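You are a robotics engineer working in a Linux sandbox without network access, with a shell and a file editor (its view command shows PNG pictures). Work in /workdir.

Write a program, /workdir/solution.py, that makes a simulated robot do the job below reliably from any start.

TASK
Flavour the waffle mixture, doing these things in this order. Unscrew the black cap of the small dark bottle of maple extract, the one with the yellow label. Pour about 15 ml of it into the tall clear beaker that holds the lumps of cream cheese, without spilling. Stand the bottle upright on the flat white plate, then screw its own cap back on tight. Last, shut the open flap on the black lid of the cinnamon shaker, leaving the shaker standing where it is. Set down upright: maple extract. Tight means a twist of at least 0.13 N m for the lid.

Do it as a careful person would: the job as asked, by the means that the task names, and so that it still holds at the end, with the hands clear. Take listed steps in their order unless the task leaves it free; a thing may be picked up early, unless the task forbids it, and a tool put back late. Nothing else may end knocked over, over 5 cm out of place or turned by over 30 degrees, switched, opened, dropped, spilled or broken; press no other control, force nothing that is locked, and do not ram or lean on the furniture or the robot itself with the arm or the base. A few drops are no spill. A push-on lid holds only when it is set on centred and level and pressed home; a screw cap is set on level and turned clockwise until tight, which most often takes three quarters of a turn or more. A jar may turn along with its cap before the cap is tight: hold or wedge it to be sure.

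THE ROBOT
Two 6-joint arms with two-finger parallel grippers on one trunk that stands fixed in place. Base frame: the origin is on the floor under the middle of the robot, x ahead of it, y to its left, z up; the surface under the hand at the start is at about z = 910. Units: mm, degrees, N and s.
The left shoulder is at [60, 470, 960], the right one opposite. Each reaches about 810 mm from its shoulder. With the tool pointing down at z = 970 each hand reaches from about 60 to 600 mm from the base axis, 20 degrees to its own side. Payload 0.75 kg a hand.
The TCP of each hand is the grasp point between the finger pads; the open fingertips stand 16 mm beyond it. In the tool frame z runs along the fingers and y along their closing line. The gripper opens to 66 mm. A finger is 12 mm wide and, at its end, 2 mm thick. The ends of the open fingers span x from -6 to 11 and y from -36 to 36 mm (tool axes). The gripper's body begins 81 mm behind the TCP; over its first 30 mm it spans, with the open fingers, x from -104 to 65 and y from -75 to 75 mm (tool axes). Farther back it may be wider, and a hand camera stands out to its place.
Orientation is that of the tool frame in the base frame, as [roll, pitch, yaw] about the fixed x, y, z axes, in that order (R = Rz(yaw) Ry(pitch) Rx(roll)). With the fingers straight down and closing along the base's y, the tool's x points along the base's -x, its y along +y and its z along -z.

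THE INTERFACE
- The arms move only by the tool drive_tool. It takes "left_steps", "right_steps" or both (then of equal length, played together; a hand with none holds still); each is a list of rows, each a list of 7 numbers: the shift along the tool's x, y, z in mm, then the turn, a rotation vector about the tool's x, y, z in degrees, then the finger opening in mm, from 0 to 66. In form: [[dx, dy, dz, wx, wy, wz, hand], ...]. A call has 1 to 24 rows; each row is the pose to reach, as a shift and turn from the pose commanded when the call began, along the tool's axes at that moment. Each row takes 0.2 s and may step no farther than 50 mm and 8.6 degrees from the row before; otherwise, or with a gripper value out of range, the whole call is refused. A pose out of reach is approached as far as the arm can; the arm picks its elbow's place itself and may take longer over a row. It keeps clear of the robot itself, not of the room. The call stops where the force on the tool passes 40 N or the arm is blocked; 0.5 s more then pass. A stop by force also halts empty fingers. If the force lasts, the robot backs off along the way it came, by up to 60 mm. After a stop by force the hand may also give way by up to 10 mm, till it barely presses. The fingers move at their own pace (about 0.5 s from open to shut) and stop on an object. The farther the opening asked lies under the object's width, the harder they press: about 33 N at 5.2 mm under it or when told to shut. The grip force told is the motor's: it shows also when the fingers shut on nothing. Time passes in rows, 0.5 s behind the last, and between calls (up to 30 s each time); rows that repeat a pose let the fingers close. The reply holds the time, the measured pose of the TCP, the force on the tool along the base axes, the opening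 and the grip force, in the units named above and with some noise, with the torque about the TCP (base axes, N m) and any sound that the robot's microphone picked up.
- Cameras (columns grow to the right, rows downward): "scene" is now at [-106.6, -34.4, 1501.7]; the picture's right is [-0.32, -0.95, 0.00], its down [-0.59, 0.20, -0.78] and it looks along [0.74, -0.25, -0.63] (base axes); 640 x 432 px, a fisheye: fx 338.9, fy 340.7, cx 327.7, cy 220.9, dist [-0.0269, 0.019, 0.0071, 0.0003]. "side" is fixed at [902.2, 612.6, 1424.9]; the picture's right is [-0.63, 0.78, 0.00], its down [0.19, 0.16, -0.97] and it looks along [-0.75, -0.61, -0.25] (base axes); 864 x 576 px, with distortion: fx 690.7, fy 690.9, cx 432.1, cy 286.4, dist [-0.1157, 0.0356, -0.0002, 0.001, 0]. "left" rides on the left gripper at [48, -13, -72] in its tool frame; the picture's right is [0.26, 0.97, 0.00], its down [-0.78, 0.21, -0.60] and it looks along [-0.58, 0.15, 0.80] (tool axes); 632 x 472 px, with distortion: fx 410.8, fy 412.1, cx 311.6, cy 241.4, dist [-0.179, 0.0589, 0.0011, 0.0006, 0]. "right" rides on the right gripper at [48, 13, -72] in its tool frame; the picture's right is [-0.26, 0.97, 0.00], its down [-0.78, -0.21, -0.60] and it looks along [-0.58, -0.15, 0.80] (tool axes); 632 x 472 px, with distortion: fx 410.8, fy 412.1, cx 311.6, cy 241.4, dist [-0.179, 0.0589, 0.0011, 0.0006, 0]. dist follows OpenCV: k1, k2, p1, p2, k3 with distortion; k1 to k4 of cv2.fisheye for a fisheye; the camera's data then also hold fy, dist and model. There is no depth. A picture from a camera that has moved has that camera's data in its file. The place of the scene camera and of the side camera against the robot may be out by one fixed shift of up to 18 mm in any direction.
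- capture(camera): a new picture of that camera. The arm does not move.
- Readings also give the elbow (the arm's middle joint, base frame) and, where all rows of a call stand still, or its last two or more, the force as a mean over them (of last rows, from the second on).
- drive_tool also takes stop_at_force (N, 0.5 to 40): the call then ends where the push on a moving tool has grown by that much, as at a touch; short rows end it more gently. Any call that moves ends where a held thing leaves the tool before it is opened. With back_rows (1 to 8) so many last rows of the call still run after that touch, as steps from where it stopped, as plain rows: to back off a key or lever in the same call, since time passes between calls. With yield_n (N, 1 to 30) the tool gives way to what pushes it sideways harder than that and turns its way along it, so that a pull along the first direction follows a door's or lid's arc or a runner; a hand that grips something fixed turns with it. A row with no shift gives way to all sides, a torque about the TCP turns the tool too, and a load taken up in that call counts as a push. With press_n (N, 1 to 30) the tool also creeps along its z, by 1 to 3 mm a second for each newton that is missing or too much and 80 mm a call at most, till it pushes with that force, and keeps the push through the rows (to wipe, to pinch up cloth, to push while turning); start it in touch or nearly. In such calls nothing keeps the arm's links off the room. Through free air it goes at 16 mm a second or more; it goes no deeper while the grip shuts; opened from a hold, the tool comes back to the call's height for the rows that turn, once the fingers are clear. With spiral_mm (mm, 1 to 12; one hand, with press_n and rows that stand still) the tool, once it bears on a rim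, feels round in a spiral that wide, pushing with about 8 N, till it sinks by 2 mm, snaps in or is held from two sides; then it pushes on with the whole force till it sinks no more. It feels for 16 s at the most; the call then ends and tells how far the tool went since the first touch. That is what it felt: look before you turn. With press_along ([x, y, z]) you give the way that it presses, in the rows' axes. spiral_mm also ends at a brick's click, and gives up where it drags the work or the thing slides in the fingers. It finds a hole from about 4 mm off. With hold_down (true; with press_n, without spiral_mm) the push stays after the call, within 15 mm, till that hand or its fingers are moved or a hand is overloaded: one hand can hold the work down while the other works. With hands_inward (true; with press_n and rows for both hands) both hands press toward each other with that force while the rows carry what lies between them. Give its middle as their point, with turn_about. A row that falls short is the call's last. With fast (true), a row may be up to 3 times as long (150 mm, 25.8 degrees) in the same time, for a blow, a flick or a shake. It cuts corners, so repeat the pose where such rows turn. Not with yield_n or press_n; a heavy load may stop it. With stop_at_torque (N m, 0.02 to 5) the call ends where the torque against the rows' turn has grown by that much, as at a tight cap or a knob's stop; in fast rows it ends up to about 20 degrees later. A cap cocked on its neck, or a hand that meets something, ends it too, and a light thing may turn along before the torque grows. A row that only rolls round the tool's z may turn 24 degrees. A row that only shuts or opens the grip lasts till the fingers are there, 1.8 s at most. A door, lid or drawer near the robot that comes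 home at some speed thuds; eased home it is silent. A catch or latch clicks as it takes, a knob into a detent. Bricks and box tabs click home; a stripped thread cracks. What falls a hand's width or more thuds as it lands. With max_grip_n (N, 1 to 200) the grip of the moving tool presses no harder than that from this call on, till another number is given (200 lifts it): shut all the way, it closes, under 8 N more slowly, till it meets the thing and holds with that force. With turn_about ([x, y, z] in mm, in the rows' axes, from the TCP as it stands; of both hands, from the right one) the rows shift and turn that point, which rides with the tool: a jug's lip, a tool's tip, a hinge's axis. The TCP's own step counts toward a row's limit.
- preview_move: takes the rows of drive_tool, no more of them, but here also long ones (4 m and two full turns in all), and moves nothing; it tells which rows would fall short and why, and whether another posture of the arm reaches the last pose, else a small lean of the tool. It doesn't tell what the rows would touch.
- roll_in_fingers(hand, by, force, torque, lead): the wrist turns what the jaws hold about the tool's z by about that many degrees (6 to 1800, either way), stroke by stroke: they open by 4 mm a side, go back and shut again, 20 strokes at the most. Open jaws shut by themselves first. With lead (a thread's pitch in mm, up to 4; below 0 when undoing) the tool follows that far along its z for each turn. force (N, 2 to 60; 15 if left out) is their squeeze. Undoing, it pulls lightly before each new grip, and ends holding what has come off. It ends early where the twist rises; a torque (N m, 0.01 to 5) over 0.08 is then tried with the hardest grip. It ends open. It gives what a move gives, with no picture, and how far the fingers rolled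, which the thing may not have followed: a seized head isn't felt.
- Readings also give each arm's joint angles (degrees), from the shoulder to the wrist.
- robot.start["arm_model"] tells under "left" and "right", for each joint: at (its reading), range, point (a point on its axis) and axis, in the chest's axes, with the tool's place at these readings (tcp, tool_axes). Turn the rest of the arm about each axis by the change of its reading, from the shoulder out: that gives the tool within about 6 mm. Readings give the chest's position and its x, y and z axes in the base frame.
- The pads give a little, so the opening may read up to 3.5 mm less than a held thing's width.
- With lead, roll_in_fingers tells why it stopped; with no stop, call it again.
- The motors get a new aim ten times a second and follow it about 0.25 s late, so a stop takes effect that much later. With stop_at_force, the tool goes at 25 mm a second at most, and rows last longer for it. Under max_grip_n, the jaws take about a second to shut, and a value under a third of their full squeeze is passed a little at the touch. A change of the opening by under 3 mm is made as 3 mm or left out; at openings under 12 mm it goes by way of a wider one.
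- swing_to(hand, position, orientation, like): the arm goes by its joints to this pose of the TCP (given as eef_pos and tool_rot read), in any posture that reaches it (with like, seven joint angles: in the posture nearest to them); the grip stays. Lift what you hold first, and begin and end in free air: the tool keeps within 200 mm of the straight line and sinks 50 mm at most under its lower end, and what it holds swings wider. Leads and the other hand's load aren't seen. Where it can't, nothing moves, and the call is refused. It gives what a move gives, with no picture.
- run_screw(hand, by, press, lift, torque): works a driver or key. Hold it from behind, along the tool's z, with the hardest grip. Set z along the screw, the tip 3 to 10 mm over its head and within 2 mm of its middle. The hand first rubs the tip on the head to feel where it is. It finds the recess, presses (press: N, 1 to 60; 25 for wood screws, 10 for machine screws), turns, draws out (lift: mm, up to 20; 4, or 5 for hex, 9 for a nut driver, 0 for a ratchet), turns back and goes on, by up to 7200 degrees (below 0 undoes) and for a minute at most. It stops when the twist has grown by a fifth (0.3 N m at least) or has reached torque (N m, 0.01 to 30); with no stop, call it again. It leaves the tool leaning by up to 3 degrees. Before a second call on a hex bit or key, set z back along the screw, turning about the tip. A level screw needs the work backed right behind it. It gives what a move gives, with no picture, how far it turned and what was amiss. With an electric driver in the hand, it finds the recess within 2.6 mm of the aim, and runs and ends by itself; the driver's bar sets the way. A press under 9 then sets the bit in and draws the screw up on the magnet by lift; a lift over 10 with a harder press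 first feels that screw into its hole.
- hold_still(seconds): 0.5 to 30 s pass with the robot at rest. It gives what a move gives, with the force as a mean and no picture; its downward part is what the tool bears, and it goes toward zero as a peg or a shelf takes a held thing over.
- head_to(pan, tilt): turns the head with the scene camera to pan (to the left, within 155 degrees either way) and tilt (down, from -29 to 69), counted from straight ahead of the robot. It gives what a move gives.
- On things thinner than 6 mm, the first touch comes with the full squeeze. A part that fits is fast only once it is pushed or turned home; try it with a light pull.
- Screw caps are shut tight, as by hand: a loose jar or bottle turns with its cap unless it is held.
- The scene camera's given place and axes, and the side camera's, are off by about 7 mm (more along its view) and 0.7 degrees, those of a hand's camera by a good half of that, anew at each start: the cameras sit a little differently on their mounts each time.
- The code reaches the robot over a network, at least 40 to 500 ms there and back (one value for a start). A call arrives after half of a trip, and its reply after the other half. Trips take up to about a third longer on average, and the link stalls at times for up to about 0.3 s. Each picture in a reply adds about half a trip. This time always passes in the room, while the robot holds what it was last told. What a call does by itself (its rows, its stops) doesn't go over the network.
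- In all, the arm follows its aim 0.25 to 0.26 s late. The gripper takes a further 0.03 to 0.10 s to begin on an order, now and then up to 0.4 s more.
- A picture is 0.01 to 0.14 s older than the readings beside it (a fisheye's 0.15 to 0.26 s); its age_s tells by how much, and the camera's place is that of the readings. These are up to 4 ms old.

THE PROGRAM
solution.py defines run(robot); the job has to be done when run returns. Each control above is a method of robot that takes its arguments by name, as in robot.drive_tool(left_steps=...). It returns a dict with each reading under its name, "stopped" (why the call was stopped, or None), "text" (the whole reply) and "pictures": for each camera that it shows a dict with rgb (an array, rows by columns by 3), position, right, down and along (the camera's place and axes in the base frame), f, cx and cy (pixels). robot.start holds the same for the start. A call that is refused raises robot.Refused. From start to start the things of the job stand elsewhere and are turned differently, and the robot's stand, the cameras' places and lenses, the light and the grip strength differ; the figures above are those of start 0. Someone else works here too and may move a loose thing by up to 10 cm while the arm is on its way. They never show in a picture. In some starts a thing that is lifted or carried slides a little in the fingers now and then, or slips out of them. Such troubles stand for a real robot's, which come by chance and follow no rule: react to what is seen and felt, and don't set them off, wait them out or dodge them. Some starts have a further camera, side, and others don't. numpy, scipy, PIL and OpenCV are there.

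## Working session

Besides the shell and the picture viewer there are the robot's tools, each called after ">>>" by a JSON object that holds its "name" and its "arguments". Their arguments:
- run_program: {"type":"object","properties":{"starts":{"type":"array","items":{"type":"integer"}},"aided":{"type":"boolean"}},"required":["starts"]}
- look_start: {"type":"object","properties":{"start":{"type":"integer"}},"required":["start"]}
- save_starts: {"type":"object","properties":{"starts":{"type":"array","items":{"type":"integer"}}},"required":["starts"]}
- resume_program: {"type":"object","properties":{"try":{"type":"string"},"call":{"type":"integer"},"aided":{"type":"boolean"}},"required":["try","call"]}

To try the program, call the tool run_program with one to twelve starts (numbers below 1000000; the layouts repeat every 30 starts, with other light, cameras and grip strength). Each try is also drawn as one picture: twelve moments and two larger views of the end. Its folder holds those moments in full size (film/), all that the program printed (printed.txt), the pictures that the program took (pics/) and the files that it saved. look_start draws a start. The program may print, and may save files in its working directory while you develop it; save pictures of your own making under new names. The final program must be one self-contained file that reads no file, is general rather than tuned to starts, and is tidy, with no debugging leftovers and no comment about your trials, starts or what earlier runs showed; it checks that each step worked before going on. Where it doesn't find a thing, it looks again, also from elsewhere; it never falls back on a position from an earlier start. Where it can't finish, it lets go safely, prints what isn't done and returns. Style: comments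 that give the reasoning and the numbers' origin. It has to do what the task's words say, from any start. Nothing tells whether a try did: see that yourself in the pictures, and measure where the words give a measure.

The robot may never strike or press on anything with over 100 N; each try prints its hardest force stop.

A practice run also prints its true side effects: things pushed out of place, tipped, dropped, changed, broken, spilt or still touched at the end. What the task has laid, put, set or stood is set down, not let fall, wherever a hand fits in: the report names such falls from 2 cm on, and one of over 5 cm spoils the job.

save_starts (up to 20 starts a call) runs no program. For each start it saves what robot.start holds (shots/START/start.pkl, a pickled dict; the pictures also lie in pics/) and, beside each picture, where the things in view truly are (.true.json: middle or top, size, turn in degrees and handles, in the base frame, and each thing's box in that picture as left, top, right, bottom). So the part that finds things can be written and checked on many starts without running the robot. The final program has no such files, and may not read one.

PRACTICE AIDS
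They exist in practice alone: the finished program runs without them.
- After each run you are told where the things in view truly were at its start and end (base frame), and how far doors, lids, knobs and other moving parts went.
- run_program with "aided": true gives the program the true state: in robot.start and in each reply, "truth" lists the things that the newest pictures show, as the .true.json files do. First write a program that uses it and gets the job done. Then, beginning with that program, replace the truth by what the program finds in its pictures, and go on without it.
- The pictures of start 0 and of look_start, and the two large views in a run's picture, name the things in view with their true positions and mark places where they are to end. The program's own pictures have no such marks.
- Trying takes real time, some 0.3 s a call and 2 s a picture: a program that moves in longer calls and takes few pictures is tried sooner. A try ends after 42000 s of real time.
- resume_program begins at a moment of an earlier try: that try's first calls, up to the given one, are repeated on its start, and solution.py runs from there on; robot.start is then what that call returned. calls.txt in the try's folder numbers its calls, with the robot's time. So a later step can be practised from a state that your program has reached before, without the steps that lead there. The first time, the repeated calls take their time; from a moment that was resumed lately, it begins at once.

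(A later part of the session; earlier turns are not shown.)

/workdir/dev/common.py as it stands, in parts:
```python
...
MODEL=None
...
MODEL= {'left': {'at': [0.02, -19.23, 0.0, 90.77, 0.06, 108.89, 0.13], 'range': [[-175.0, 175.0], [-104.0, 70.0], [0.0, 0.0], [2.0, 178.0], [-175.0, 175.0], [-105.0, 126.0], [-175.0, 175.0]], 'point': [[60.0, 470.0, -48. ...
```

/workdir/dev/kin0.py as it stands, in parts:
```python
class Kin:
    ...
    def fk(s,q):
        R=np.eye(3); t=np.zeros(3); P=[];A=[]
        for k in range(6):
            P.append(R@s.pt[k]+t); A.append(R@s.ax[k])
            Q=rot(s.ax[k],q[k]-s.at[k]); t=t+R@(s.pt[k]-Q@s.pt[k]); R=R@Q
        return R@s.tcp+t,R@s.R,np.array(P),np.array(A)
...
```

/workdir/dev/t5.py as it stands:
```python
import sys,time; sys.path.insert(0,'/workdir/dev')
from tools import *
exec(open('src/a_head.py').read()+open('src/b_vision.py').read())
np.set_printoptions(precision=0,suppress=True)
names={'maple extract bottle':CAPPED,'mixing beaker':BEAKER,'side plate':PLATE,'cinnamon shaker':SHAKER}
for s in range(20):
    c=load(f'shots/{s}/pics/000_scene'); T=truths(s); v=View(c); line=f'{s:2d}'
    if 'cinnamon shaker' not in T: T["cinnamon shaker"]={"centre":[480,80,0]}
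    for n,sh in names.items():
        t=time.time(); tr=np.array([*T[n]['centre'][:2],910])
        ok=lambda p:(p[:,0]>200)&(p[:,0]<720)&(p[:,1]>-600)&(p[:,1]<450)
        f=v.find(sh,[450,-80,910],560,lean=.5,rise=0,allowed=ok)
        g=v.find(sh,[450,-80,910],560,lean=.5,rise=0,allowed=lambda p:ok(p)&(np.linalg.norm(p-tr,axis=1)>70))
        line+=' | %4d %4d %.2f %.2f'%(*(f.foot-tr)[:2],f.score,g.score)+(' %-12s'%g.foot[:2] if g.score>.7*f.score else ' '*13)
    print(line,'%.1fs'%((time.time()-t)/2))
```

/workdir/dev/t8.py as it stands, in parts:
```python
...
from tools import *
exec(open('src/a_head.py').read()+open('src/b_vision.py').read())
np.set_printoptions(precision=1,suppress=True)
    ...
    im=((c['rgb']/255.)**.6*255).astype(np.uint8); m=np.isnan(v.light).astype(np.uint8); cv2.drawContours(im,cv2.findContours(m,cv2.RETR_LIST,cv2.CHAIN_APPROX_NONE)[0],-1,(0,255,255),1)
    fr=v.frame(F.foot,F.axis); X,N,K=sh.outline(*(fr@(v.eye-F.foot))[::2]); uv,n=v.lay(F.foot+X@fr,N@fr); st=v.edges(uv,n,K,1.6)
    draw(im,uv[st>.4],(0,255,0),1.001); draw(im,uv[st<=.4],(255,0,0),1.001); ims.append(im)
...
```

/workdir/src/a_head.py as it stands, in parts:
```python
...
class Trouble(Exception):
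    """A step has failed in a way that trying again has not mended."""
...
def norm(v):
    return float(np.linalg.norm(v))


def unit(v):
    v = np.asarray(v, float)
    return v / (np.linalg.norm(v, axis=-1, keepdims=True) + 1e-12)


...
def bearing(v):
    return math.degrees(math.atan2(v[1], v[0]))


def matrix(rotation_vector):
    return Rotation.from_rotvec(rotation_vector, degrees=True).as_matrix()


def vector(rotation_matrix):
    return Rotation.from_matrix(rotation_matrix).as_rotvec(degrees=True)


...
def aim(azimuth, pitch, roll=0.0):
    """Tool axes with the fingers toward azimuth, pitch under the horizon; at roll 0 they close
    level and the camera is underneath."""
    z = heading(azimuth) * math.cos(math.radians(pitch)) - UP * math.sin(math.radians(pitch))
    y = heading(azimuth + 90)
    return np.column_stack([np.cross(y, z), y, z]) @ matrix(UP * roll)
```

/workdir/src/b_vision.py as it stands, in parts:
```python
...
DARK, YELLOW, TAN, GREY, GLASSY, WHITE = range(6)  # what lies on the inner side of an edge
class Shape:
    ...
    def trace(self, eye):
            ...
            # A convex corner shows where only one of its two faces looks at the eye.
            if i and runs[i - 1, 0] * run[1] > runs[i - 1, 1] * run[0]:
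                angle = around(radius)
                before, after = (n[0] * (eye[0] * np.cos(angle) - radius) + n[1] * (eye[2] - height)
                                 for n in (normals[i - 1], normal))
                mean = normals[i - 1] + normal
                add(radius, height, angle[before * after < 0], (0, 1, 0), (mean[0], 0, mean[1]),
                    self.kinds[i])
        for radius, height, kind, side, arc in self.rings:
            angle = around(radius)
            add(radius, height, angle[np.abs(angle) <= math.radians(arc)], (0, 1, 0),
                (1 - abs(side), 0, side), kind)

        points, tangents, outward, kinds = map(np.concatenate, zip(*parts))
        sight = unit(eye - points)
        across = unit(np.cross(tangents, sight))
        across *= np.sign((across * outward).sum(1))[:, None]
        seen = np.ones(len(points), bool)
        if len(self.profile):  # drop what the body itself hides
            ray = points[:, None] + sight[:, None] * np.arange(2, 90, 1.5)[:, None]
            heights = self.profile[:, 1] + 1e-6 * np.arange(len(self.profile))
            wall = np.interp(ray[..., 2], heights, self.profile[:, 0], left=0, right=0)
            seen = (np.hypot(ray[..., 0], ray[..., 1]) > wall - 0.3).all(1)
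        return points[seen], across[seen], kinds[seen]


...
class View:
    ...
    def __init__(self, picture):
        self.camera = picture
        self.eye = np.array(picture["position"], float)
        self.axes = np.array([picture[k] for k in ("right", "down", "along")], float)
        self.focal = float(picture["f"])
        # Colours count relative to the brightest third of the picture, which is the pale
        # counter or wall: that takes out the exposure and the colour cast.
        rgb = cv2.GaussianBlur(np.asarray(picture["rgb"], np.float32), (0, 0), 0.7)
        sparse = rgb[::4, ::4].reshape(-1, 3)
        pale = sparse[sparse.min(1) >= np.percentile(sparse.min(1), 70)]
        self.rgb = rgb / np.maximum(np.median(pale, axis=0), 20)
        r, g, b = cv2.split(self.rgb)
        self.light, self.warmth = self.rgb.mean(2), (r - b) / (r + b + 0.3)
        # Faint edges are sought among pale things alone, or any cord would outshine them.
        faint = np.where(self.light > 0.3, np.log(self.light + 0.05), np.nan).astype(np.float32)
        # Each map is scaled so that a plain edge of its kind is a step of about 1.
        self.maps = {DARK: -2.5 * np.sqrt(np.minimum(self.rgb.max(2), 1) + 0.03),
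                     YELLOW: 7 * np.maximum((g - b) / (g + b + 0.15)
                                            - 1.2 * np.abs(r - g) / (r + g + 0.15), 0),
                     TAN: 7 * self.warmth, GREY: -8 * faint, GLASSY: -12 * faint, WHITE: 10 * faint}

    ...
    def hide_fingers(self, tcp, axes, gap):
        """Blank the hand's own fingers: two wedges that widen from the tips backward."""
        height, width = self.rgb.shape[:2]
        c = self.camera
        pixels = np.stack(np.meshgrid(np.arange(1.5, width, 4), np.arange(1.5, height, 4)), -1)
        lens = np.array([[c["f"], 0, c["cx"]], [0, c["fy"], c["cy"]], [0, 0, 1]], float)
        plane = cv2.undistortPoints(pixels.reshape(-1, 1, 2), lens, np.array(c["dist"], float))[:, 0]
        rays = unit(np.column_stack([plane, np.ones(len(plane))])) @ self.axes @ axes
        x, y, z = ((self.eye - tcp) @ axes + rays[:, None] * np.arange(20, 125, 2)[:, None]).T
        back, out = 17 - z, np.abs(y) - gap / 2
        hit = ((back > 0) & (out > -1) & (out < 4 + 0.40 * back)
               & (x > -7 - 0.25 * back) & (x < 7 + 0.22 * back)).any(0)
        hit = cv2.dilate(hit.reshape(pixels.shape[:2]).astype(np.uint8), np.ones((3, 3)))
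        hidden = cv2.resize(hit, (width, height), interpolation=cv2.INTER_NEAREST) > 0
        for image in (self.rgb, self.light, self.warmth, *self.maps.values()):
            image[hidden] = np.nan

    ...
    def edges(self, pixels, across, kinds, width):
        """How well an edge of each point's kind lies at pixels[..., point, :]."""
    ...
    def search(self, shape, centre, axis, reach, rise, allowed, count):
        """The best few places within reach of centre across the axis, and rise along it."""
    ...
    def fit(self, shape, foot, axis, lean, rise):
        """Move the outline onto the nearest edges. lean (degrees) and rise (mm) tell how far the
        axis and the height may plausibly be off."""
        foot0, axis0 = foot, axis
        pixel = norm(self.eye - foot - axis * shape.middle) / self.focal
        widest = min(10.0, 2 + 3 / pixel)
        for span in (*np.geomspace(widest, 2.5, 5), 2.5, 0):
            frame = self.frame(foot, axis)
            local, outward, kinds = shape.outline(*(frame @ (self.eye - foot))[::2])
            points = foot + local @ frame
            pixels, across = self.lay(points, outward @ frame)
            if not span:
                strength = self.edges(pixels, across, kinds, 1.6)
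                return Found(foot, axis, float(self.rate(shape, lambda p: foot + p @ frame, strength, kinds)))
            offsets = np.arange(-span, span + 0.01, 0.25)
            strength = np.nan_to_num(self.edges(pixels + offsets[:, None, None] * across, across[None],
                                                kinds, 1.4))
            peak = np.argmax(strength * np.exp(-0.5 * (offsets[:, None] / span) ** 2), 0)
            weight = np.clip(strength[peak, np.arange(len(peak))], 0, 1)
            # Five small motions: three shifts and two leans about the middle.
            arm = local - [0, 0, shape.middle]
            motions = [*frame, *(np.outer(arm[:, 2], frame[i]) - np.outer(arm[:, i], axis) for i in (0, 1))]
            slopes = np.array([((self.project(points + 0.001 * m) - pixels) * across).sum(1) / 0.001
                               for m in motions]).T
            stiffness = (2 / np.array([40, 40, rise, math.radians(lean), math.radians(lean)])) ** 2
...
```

View /workdir/m1.png

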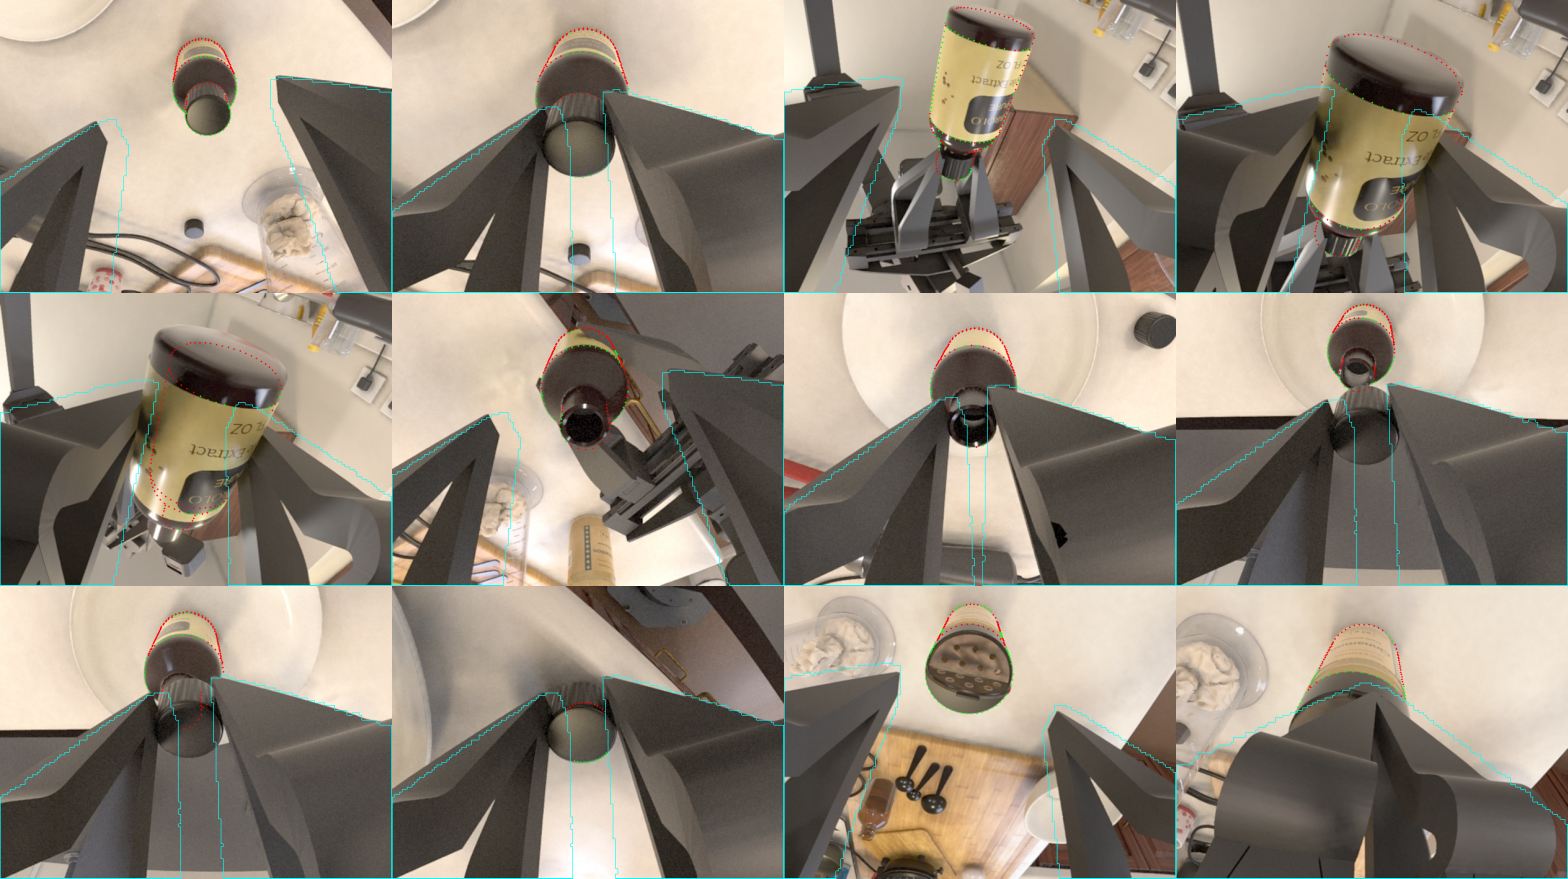

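```bash
cd /workdir; python3 - <<'E'
s=open('src/b_vision.py').read()
s=s.replace('''        if len(self.profile):  # drop what the body itself hides
            ray = points[:, None] + sight[:, None] * np.arange(2, 90, 1.5)[:, None]
''','''        if len(self.profile):  # drop edges that have the body itself before or behind them
            ray = points[:, None] + sight[:, None] * np.arange(-90, 90, 1.5)[:, None]
''')
s=s.replace('''            seen = (np.hypot(ray[..., 0], ray[..., 1]) > wall - 0.3).all(1)
''','''            inside = np.hypot(ray[..., 0], ray[..., 1]) < wall - 0.4
            seen = ~inside[:, 61:].any(1) & (painted | ~inside.any(1))
''')
s=s.replace('''        for radius, height, kind, side, arc in self.rings:''','''        limbs = sum(len(part[0]) for part in parts)
        for radius, height, kind, side, arc in self.rings:''')
s=s.replace('''        seen = np.ones(len(points), bool)
''','''        painted = np.arange(len(points)) >= limbs
        seen = np.ones(len(points), bool)
''')
s=s.replace('''YELLOW: 7 * np.maximum((g - b) / (g + b + 0.15)
                                            - 1.2 * np.abs(r - g) / (r + g + 0.15), 0),''','''YELLOW: 12 * np.maximum((g - b) / (g + b + 0.15)
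                                             - 1.2 * np.maximum(r - g, 0) / (r + g + 0.15), 0),''')
s=s.replace("for image in (self.rgb, self.light, self.warmth, *self.maps.values()):","for image in (self.light, self.warmth, self.maps[DARK]):")
s=s.replace("(x > -7 - 0.25 * back) & (x < 7 + 0.22 * back)","(x > -7 - 0.05 * back) & (x < 7 + 0.22 * back)")
s=s.replace("(out > -1)","(out > 0.5)")
s=s.replace('''                strength = self.edges(pixels, across, kinds, 1.6)
''','''                strength = self.edges(pixels, across, kinds, width)
''')
s=s.replace("        widest = min(10.0, 2 + 3 / pixel)\n","        widest, width = min(10.0, 2 + 3 / pixel), 1.4 + 0.3 / pixel\n")
s=s.replace("kinds, 1.4))","kinds, 0.8 * width))")
open('src/b_vision.py','w').write(s)
E
sed -i 's/st=v.edges(uv,n,K,1.6)/st=v.edges(uv,n,K,2.4)/' dev/t8.py; python3 dev/t8.py;  python3 dev/t5.py | cut -d'|' -f2,5 | sed 's/   */  /g' | paste - - 
```

```text
008_start5/pics/008_right [ 352.6 -129.3  918.5] [-2.   0.1 57.3] 0.44 0.58s
008_start5/pics/014_right [ 350.3 -128.5  919.2] [-1.5 -0.8 57.3] 0.28 0.76s
008_start5/pics/030_left [232.9 -59.8 997.5] [ 1.7  2.1 57.2] 0.43 0.70s
008_start5/pics/036_left [232.8 -57.9 996.4] [ 1.8  0.2 57.3] 0.19 0.86s
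016_start5/pics/101_left [238.6 -59.1 993.2] [ 1.9 -2.1 57.2] 0.22 0.78s
016_start5/pics/114_right [229.  -46.6 991.1] [-2.7 -2.9 57.2] 0.37 0.56s
016_start5/pics/125_right [ 331.1 -289.2  936.7] [-3.7 -2.  57.1] 0.33 0.30s
017_start5/pics/164_right [ 337.2 -285.3  924.4] [-1.1  1.7 57.3] 0.37 0.46s
017_start5/pics/168_right [ 336.8 -284.3  924.2] [-1.3  1.7 57.3] 0.22 0.36s
017_start5/pics/158_right [ 270.4 -168.1  911.3] [-0.1  0.4 57.3] 0.47 0.42s
019_start5/pics/008_left [385.  179.3 905.4] [-0.3  0.3 57.3] 0.44 0.34s
019_start5/pics/055_left [385.3 181.5 908. ] [-0.6 -0.5 57.3] 0.33 0.40s
  8  -18 0.72 0.21  |  11  -14 0.82 0.23  0.3s	  -24  -3 0.53 0.23  |  -20  -7 0.76 0.21  0.3s
  -5  -12 0.73 0.27  |  0  -6 0.82 0.22  0.3s	  -31  4 0.70 0.24  |  -22  -1 0.74 0.25  0.3s
  20  0 0.69 0.27  |  19  5 0.90 0.36  0.2s	  -18  10 0.70 0.27  |  -15  1 0.73 0.27  0.4s
  -14  3 0.65 0.26  |  -18  -16 0.67 0.26  0.2s	  -18  5 0.71 0.21  |  -15  1 0.80 0.23  0.4s
  -4  0 0.56 0.22  |  -1  -2 0.76 0.29  0.4s	  6  16 0.76 0.26  |  4  14 0.84 0.27  0.3s
  -7  -15 0.69 0.29  |  -2  -17 0.84 0.24  0.4s	  -1  3 0.74 0.15  |  0  3 0.81 0.31  0.3s
  -11  -2 0.68 0.21  |  -7  -6 0.80 0.20  0.3s	  -10  1 0.71 0.25  |  -12  -8 0.72 0.25  0.2s
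  -17  6 0.70 0.27  |  -9  1 0.79 0.20  0.2s	  -7  5 0.61 0.24  |  -1  3 0.85 0.25  0.3s
  -20  1 0.69 0.18  |  -24  0 0.71 0.24  0.4s	  -5  2 0.75 0.29  |  -3  0 0.81 0.21  0.4s
  3  10 0.75 0.25  |  4  13 0.78 0.27  0.3s	  -7  5 0.68 0.18  |  -8  5 0.76 0.33  0.3s
```

View /workdir/m1.png

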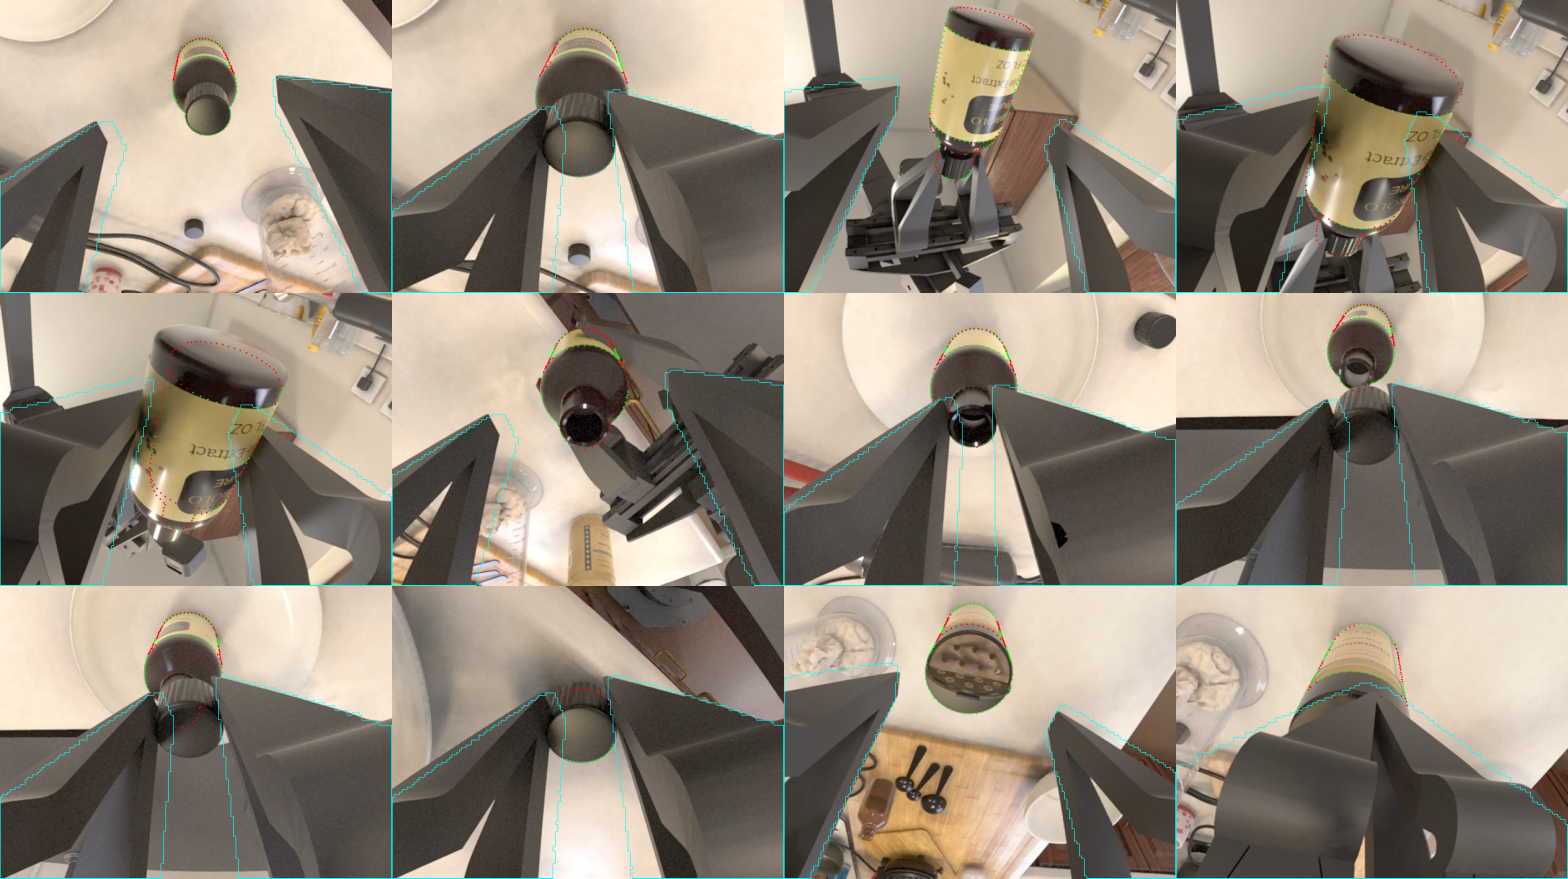

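```bash
cd /workdir; cat dev/e5.py | head -30; cat runs/013_start5/printed.txt | cut -c1-260 | tail -8; cat runs/015_start5/printed.txt | cut -c1-200; python3 - <<'E'
import re,glob,sys
import numpy as np
exec(open('/workdir/dev/lib0.py').read()); exec(open('/workdir/dev/kin0.py').read()); exec(open('/workdir/dev/common.py').read())
np.set_printoptions(precision=2,suppress=True)
D=[]
for f in glob.glob('/workdir/runs/*/printed.txt'):
    for l in open(f):
        m=re.search(r't [\d.]+ (left|right) \[(.*?)\] cmd-meas \[(.*?)\] \[(.*?)\] F \[(.*?)\] T \[(.*?)\] gap .* q \[(.*?)\]',l)
        if m:
            v=[np.array(x.replace(',',' ').split(),float) for x in m.groups()[1:]]; K=Kin(MODEL[m.group(1)],np.array([0,0,960.])); q=v[5][[0,1,3,4,5,6]]
            if abs(q[4])<25: continue
            p,R,P,A=K.fk(q); J=np.vstack([np.cross(A,p-P).T/1000,A.T])
            dq=np.degrees(np.linalg.solve(J,np.r_[v[1]/1000,np.radians(v[2])])); tau=-J.T@np.r_[v[3],v[4]]; D.append((dq,tau,q))
dq=np.array([d[0] for d in D]); tau=np.array([d[1] for d in D]); print(len(D))
for j in range(6):
    k=np.polyfit(dq[:,j],tau[:,j],1); print(j,'Nm/deg',k,'res',np.std(np.polyval(k,dq[:,j])-tau[:,j]).round(2),'dq pct',np.percentile(dq[:,j],[10,30,50,70,90]))
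E
```

```text
def run(robot):
    b=Bot(robot); b.gap={'left':0,'right':66}
    h='left'
    p,R=b.cmd[h]; 
    b.cmd_to(h,p+[-90,-30,0]); b.cmd_to(h,b.cmd[h][0]-UP*110)
    Rc=b.cmd[h][1]
    b.cmd_to(h,b.cmd[h][0],Rc@rot(UP,-75),w=6)
    for ang in (90,105,130,165):
        r=b.cmd_to(h,b.cmd[h][0],Rc@rot(UP,-ang),w=3,tail=10); pic(b,'right')
    b.call('hold_still',seconds=8); pic(b,'right'); b.call('capture',camera='side'); tb(b)
[ 325.8 -287.8  922.4] [-1.4  1.4 57.3] 0.6323529411764706
 t 115.0 right [ 323.2 -286.  1014.3] cmd-meas [1.9 2.6 5.5] [ 0.1 -0.3  0.2] F [-8.5, -7.6, -6.2] T [0.21, -0.14, -0.02] gap 50.4 0.0 q [36.2, -6.5, 0.0, 106.3, -2.2, 80.1, -57.9]
rel 75 bottle [322.0, -282.0, 962.0] yaw -73 tilt 0 plate [327.0, -289.0] -146
dq [ 0.1 -0.  -1.  -0.   0.7 -0.2] q [ 36.4  -6.4 106.1  -2.3  80.1 -57.7] [-5.76, -5.17, 0.11] [0.07, -0.01, -0.01] [ 323.8 -285.4 1014.7] [-1.7 -1.4  0.1] rel 75 bottle [322.0, -282.0, 962.0] yaw -73 tilt 
dq [ 0.1  0.1 -0.2  0.1  0.  -0.1] q [ 36.4  -6.4 106.1  -2.4  79.8 -57.7] [2.2, 1.26, 12.58] [-0.19, 0.57, -0.04] [ 325.  -284.6 1014.5] [-1.6 -1.7  0.2] rel 75 bottle [323.0, -281.0, 962.0] yaw -73 tilt 
dq [ 0.1  0.6  0.2  0.1 -0.3 -0.1] q [ 36.4  -6.7 106.5  -2.4  79.2 -57.7] [3.65, 2.35, 21.65] [-0.35, 0.81, 0.01] [ 325.1 -284.6 1014.4] [-1.2 -2.2  0.2] rel 75 bottle [323.0, -281.0, 962.0] yaw -73 tilt 
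dq [ 0.1  1.2  0.6  0.1 -0.6 -0. ] q [ 36.4  -7.1 106.9  -2.4  78.5 -57.7] [2.41, 0.89, 29.49] [-0.34, 0.97, -0.02] [ 325.3 -284.5 1014.2] [-0.9 -2.7  0.2] rel 75 bottle [323.0, -281.0, 962.0] yaw -73 tilt 
dq [ 0.1  1.6  0.9  0.1 -0.6 -0. ] q [ 36.4  -7.3 107.3  -2.4  77.6 -57.7] [2.2, 1.26, 37.68] [-0.35, 0.86, 0.02] [ 326.4 -283.7 1014.1] [-0.3 -3.3  0.2] rel 75 bottle [324.0, -280.0, 962.0] yaw -73 tilt 
3.0 [1.1, 1.6, 33.4] [-0.26, 0.84, 0.01] [ 325.2 -282.7 1013.8] [ 3.3 -0.4] rel 51 bottle [324.0, -280.0, 962.0] yaw -73 tilt 1 
0.9 [2.8, 3.0, 36.1] [-0.38, 0.57, 0.05] [ 325.2 -282.2 1013.4] [ 3.4 -0.2] rel 28 bottle [325.0, -280.0, 962.0] yaw -74 tilt 2 
-0.6 [-0.7, 2.0, 22.3] [-0.11, 0.19, 0.11] [ 325.  -280.3 1013.1] [3.6 0.3] rel 20 bottle [327.0, -278.0, 962.0] yaw -90 tilt 1 
7.0 [1.5, 4.0, 29.8] [-0.01, 0.25, 0.13] [ 326.5 -277.5 1011. ] [4.1 0.9] rel 18 bottle [330.0, -277.0, 962.0] yaw -109 tilt 1 
2.9 [5.1, 7.1, 35.4] [-0.35, 0.42, 0.09] [ 329.4 -278.6 1009.9] [4.9 0.6] rel 16 bottle [334.0, -280.0, 962.0] yaw -129 tilt 1 
-0.2 [7.1, 3.1, 35.0] [0.05, -0.07, 0.15] [ 331.8 -281.3 1009.4] [5.3 0.4] rel 15 bottle [335.0, -286.0, 962.0] yaw -152 tilt 1 
0.0 [1.4, -2.9, 27.9] [-0.1, -0.14, 0.21] [ 332.6 -283.9 1008.9] [ 5.2 -0. ] rel 15 bottle [334.0, -291.0, 962.0] yaw -175 tilt 1 
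3.9 [5.0, -1.6, 36.6] [-0.04, 0.32, 0.16] [ 331.8 -284.2 1006.8] [ 5.1 -0.1] rel 13 bottle [330.0, -292.0, 962.0] yaw 167 tilt 0 
STOP stopped in row 4 (right hand): the force on the tool passed its limit at 40 N (the readings are from after the stop); the commanded pose is now the measured one
-0.9 [-4.7, -0.9, 0.0] [0.1, -0.02, -0.01] [ 331.3 -284.1 1006.9] [ 5.1 -0. ] rel 11 bottle [328.0, -292.0, 962.0] yaw 159 tilt 0 
55
0 Nm/deg [ 0.54 -0.08] res 0.37 dq pct [-0.33 -0.16  0.    0.23  0.67]
1 Nm/deg [2.29 2.42] res 3.08 dq pct [-1.29 -0.46 -0.1   0.25  1.37]
2 Nm/deg [-0.82  2.9 ] res 4.58 dq pct [-2.21 -0.26  0.02  0.41  1.12]
3 Nm/deg [-0.   -0.03] res 0.25 dq pct [-0.87 -0.52  0.01  0.32  0.73]
4 Nm/deg [0.2  0.48] res 1.58 dq pct [-0.65 -0.26  0.    0.24  4.15]
5 Nm/deg [ 0.05 -0.01] res 0.05 dq pct [-0.39 -0.08  0.07  0.49  1.44]
```

```bash
cd /workdir; cat > src/c_arm.py <<'E'

# -------------------------------------------------------------------------------------- arms

JOINTS = [0, 1, 3, 4, 5, 6]  # of the seven readings, the third is a joint that these arms lack
OPEN = 66.0


class Arm:
    """One arm. It is commanded in its joints, through rows that follow the joints' path, so that
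    the wrist's roll and the elbow never take a surprising way round."""

    def __init__(self, link, side):
        self.link, self.side = link, side
        model = link.robot.start["arm_model"][side]
        chest = np.array(link.last["chest position"], float)
        chest_axes = np.array(link.last["chest axes"], float)
        self.zero = np.array(model["at"], float)[JOINTS]
        self.limits = np.array(model["range"], float)[JOINTS]
        self.pivots = chest + np.array(model["point"], float)[JOINTS] @ chest_axes
        self.hinges = unit(np.array(model["axis"], float)[JOINTS] @ chest_axes)
        self.tool = (chest + np.array(model["tcp"], float) @ chest_axes,
                     Rotation.from_matrix((np.array(model["tool_axes"], float) @ chest_axes).T).as_matrix())
        self.shoulder = self.pivots[1]
        self.order = self.joints  # the joint angles last commanded
        self.gap = OPEN
        self.load = []  # spheres (x, y, z, radius), in tool axes, round what the fingers hold

    def read(self, name):
        return self.link.last[f"{self.side}_{name}"]

    @property
    def tcp(self):
        return np.array(self.read("eef_pos"), float)

    @property
    def axes(self):
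        return Rotation.from_euler("xyz", self.read("tool_rot"), degrees=True).as_matrix()

    @property
    def joints(self):
        """The joint readings, sharpened by the tool's reading, which is the steadier."""
        return self.solve(self.tcp, self.axes, np.array(self.read("joint angles"))[JOINTS], 2, 40)[0]

    def azimuth(self, point):
        return bearing(point - self.shoulder)

    def forward(self, joints):
        """The tool's place and axes, and each joint's pivot and hinge."""
        turn, shift, pivots, hinges = np.eye(3), np.zeros(3), [], []
        steps = matrix(self.hinges * (joints - self.zero)[:, None])
        for pivot, hinge, step in zip(self.pivots, self.hinges, steps):
            pivots.append(turn @ pivot + shift)
            hinges.append(turn @ hinge)
            shift = shift + turn @ (pivot - step @ pivot)
            turn = turn @ step
        return turn @ self.tool[0] + shift, turn @ self.tool[1], np.array(pivots), np.array(hinges)

    def solve(self, tcp, axes, joints, rounds=40, damping=4):
        """Damped least squares from the given joints; a radian counts as 200 mm, the hand's length."""
        for _ in range(rounds):
            place, turn, pivots, hinges = self.forward(joints)
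            error = np.r_[tcp - place, 200 * np.radians(vector(axes @ turn.T))]
            if norm(error) < 0.02:
                break
            slopes = np.vstack([np.cross(hinges, place - pivots).T, 200 * hinges.T])
            step = np.degrees(slopes.T @ np.linalg.solve(slopes @ slopes.T + damping ** 2 * np.eye(6), error))
            joints = joints + step / max(1, np.abs(step).max() / 20)
        return joints, norm(error)

    def posture(self, tcp, axes, near=None):
        """Elbow-up joint angles for a pose, with the roll nearest to near's; None if out of reach."""
        near = self.order if near is None else near
        wrist = tcp - 200 * axes[:, 2]
        turn = self.zero[0] + self.hinges[0, 2] * self.azimuth(wrist)
        joints, error = self.solve(tcp, axes, np.array([turn, 0, 95, 0, near[4], near[5]]))
        if abs(joints[5]) > 174:
            joints[5] -= math.copysign(360, joints[5])
        # The elbow is straight at 11 degrees; near that the arm cannot correct its sag.
        usable = (np.all((joints > self.limits[:, 0] + 1) & (joints < self.limits[:, 1] - 1))
                  and joints[2] > 28 and abs(joints[3]) < 80)
        return joints if error < 0.5 and usable else None

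    def needed(self, tcp, axes, near=None):
        joints = self.posture(tcp, axes, near)
        if joints is None:
            raise Trouble(f"the {self.side} hand cannot reach {np.round(tcp).tolist()}")
        return joints

    def drive(self, *waypoints, speed=150.0, turn=40.0, rest=0, **options):
        """Command a path through joint waypoints; speed in mm/s, turn in degrees/s."""
        path = [self.order]
        for goal in waypoints:
            start = path[-1]
            (p0, r0), (p1, r1) = self.forward(start)[:2], self.forward(goal)[:2]
            swept = norm(vector(r0.T @ r1)) if abs(goal[5] - start[5]) < 90 else np.abs(goal - start).sum()
            count = max(1, math.ceil(max(norm(p1 - p0) / speed, swept / turn) / 0.2))
            path += list(np.linspace(start, goal, count + 1)[1:])
        path = path[1:] + [path[-1]] * rest
        for first in range(0, len(path), 24):
            tcp, axes = self.forward(self.order)[:2]
            rows = []
            for joints in path[first:first + 24]:
                p, r = self.forward(joints)[:2]
                rows.append([*((p - tcp) @ axes).tolist(), *vector(axes.T @ r).tolist(), self.gap])
            reply = self.link.call("drive_tool", **{f"{self.side}_steps": rows}, **options)
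            self.order = path[first:first + 24][-1]
            if reply["stopped"] or "out of reach" in reply["text"]:
                self.order = self.joints
                return False
        return True

    def swing(self, joints):
        """For moves that straighten the wrist on the way, where rows would stall."""
        tcp, axes = self.forward(joints)[:2]
        self.link.call("swing_to", hand=self.side, position=tcp.tolist(),
                       orientation=Rotation.from_matrix(axes).as_euler("xyz", degrees=True).tolist(),
                       like=np.insert(joints, 2, 0).tolist())
        self.order = np.array(joints)

E
cat > src/link0.py <<'E'
class Link:
    def __init__(self,robot): self.robot=robot; self.last=robot.start; self.truth={}
    def call(self,name,**kw):
        r=getattr(self.robot,name)(**kw)
        if 'clock' in r: self.last=r
        for t in r.get('truth',[]) or []: self.truth[t['name']]=t
        return r
E
cat > dev/e13.py <<'E'
np.set_printoptions(precision=2,suppress=True,linewidth=200)
def run(robot):
    L=Link(robot); a=Arm(L,'right')
    P=np.array([400,-300,1040.]); q=a.needed(P,aim(a.azimuth(P),90)); a.swing(q); print(q,a.joints-q)
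    for j in (0,2,4,1):
        out=[]
        for d in [.6,.6,.15,.15,.15,.15,.15,.15,-.3,-.3,-.3,-.3,-.3,-.15,-.15,-.15,-.15]:
            o=a.order.copy(); o[j]+=d; a.drive(o); out.append((a.joints-q)[j])
        print(j,np.array(out),a.joints-q)
    beta=np.array([-1.5,-2,-2,-1.5,3,0])
    for k in range(5):
        a.drive(q+beta,q+beta,q+beta*.5,q+beta*.2,q); print(a.joints-q,a.tcp-P)
E
cat src/a_head.py src/c_arm.py src/link0.py dev/e13.py > solution.py
```

```text
(no output)
```

>>> {"name": "run_program", "arguments": {"starts": [5,11], "aided": true}}

```text
start 5: the program ran to its end; ended at 88 s after 74 calls; force stops 0; side effects: none; picture: runs/020_start5/film.png
truly, at the start (base frame, mm): maple extract bottle middle [349.0, -127.0, 955.0], turned -50.0 degrees; mixing beaker middle [424.0, 46.0, 1005.0], turned -7.0 degrees; side plate middle [327.0, -289.0, 920.0], turned -146.0 degrees; cinnamon shaker flap middle [379.0, 180.0, 1055.0], turned to 88.0 degrees (shut 0.0, open 110.0); tongs middle [514.0, -431.0, 925.0], turned -90.0 degrees; cinnamon shaker cap middle [380.0, 180.0, 1029.0], turned -90.0 degrees; cereal bowl middle [564.0, 377.0, 962.0], turned -90.0 degrees; cinnamon shaker middle [380.0, 180.0, 972.0], turned -90.0 degrees; lid middle [349.0, -127.0, 995.0], turned -50.0 degrees; stick blender middle [575.0, -341.0, 940.0], turned -90.0 degrees; blender button middle [575.0, -232.0, 969.0], slid to -0.0 (shut 0.0, open 3.0)
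truly, at the end (base frame, mm): maple extract bottle middle [349.0, -127.0, 955.0], turned -50.0 degrees; mixing beaker middle [424.0, 46.0, 1005.0], turned -7.0 degrees; side plate middle [327.0, -289.0, 920.0], turned -146.0 degrees; cinnamon shaker flap middle [379.0, 180.0, 1055.0], turned to 88.0 degrees (shut 0.0, open 110.0); lid middle [349.0, -127.0, 995.0], turned -50.0 degrees; blender button middle [575.0, -232.0, 969.0], slid to -0.0 (shut 0.0, open 3.0); stick blender middle [575.0, -341.0, 940.0], turned -90.0 degrees; tongs middle [514.0, -431.0, 925.0], turned -90.0 degrees; left gadget drawer middle [447.0, -293.0, 758.0], slid to 0.0 (shut 0.0, open 360.0); cinnamon shaker cap middle [380.0, 180.0, 1029.0], turned -90.0 degrees; blender cord middle [695.0, -213.0, 931.0]; sweetener bottle cap middle [518.0, -15.0, 917.0], turned -90.0 degrees; cream cheese slice middle [422.0, 31.0, 971.0]; cereal bowl middle [564.0, 377.0, 962.0], turned -90.0 degrees; cinnamon shaker middle [380.0, 180.0, 972.0], turned -90.0 degrees; cream cheese lump middle [420.0, 46.0, 939.0]
truly, parts that move: cinnamon shaker flap turns from 0 (shut) to 110 (open) degrees: 88 at the start, 88 to 88 on the way, 88 at the end; blender button slides from 0 (shut) to 3 (open) mm: -0 at the start, -0 to -0 on the way, -0 at the end; left gadget drawer slides from 0 (shut) to 360 (open) mm: 0 at the start, 0 to 0 on the way, 0 at the end
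[26.57  4.03 88.92 -0.   87.08 -0.04] [-0.33  0.18  0.64 -0.    0.58 -0.06]
0 [0.4  1.01 1.17 1.25 1.47 1.59 1.82 1.9  1.89 1.63 1.39 1.08 0.67 0.66 0.38 0.24 0.05] [ 0.05  0.54  0.18 -0.    0.09 -0.17]
2 [0.26 1.32 1.5  1.6  1.57 1.84 1.96 2.31 2.29 2.18 1.99 1.62 1.42 1.12 1.04 0.86 0.42] [ 0.07  0.64  0.42 -0.    0.24 -0.06]
4 [0.44 1.08 1.21 1.21 1.31 1.28 1.66 1.88 1.88 1.92 1.8  1.49 1.08 0.86 0.68 0.62 0.51] [ 0.03  0.63  0.26 -0.    0.51 -0.1 ]
1 [0.62 1.26 1.3  1.46 1.56 2.02 2.04 2.03 2.03 2.05 2.09 2.05 2.05 2.06 2.01 1.99 1.76] [-0.1   1.76  0.31 -0.11  0.13 -0.23]
[ 0.08  0.04 -0.16 -0.3   0.23  0.37] [ 0.1 -0.5  0.6]
[-0.21  0.11  0.03 -0.1   0.16  0.07] [ 0.3 -1.8 -0.9]
[-0.25 -0.03 -0.   -0.2   0.13 -0.06] [ 0.6 -2.3  0.2]
[-0.13  0.13 -0.04 -0.3   0.1   0.06] [ 0.8 -1.7 -0.7]
[-0.25  0.14  0.03  0.    0.23 -0.08] [ 0.1 -1.8 -1.1]

start 11: the program ran to its end; ended at 87 s after 74 calls; force stops 0; side effects: none; picture: runs/020_start11/film.png
truly, at the start (base frame, mm): maple extract bottle middle [562.0, -35.0, 955.0], turned 61.0 degrees; mixing beaker middle [605.0, 125.0, 1005.0], turned 98.0 degrees; side plate middle [535.0, -244.0, 920.0], turned 134.0 degrees; cinnamon shaker flap middle [579.0, 280.0, 1055.0], turned to 88.0 degrees (shut 0.0, open 110.0); cinnamon shaker cap middle [580.0, 280.0, 1029.0], turned -90.0 degrees; cinnamon shaker middle [580.0, 280.0, 972.0], turned -90.0 degrees
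truly, at the end (base frame, mm): maple extract bottle middle [562.0, -35.0, 955.0], turned 61.0 degrees; mixing beaker middle [605.0, 125.0, 1005.0], turned 98.0 degrees; side plate middle [535.0, -244.0, 920.0], turned 134.0 degrees; cinnamon shaker flap middle [579.0, 280.0, 1055.0], turned to 88.0 degrees (shut 0.0, open 110.0); lid middle [562.0, -35.0, 995.0], turned 61.0 degrees; tongs middle [714.0, -331.0, 925.0], turned -90.0 degrees; cinnamon shaker cap middle [580.0, 280.0, 1029.0], turned -90.0 degrees; left gadget drawer middle [647.0, -193.0, 758.0], slid to 0.0 (shut 0.0, open 360.0); cinnamon shaker middle [580.0, 280.0, 972.0], turned -90.0 degrees; stick blender middle [775.0, -241.0, 940.0], turned -90.0 degrees; blender button middle [775.0, -132.0, 969.0], slid to -0.0 (shut 0.0, open 3.0)
truly, parts that move: cinnamon shaker flap turns from 0 (shut) to 110 (open) degrees: 88 at the start, 88 to 88 on the way, 88 at the end; left gadget drawer slides from 0 (shut) to 360 (open) mm: 0 at the start, 0 to 0 on the way, 0 at the end; blender button slides from 0 (shut) to 3 (open) mm: -0 at the start, -0 to -0 on the way, -0 at the end
[26.56  4.09 88.83 -0.   87.13 -0.06] [-0.35  0.07  0.75  0.1   0.48  0.22]
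0 [0.33 1.24 1.37 1.5  1.59 1.72 1.85 2.01 1.92 1.62 1.35 1.04 0.74 0.66 0.56 0.28 0.2 ] [ 0.2   0.55  0.2  -0.1   0.15 -0.03]
2 [0.39 0.95 1.42 1.4  1.7  2.06 2.04 2.24 2.32 2.23 1.98 1.69 1.05 1.04 0.94 0.81 0.48] [ 0.02  0.67  0.48 -0.1   0.25  0.09]
4 [0.53 0.75 0.97 1.06 1.27 1.39 1.6  1.81 1.93 1.95 1.86 1.24 0.97 0.7  0.59 0.63 0.43] [ 0.    0.69  0.28 -0.1   0.43  0.08]
1 [0.68 1.31 1.31 1.5  1.68 1.73 2.11 2.12 2.15 2.2  2.2  2.19 2.17 2.17 2.14 2.1  1.93] [-0.01  1.93  0.34 -0.1   0.03  0.07]
[-0.26  0.12 -0.11 -0.1   0.39  0.02] [ 0.2 -2.2 -0.2]
[-0.24  0.01 -0.07 -0.1   0.26 -0.06] [ 0.3 -2.   0.3]
[-0.03  0.28 -0.21 -0.3   0.33  0.25] [ 0.6 -1.1 -0.8]
[-0.21  0.29 -0.29 -0.2   0.4   0.07] [ 1.  -1.8 -0.4]
[-0.1   0.25 -0.21 -0.2   0.45 -0.02] [ 0.2 -1.4 -0.6]
```

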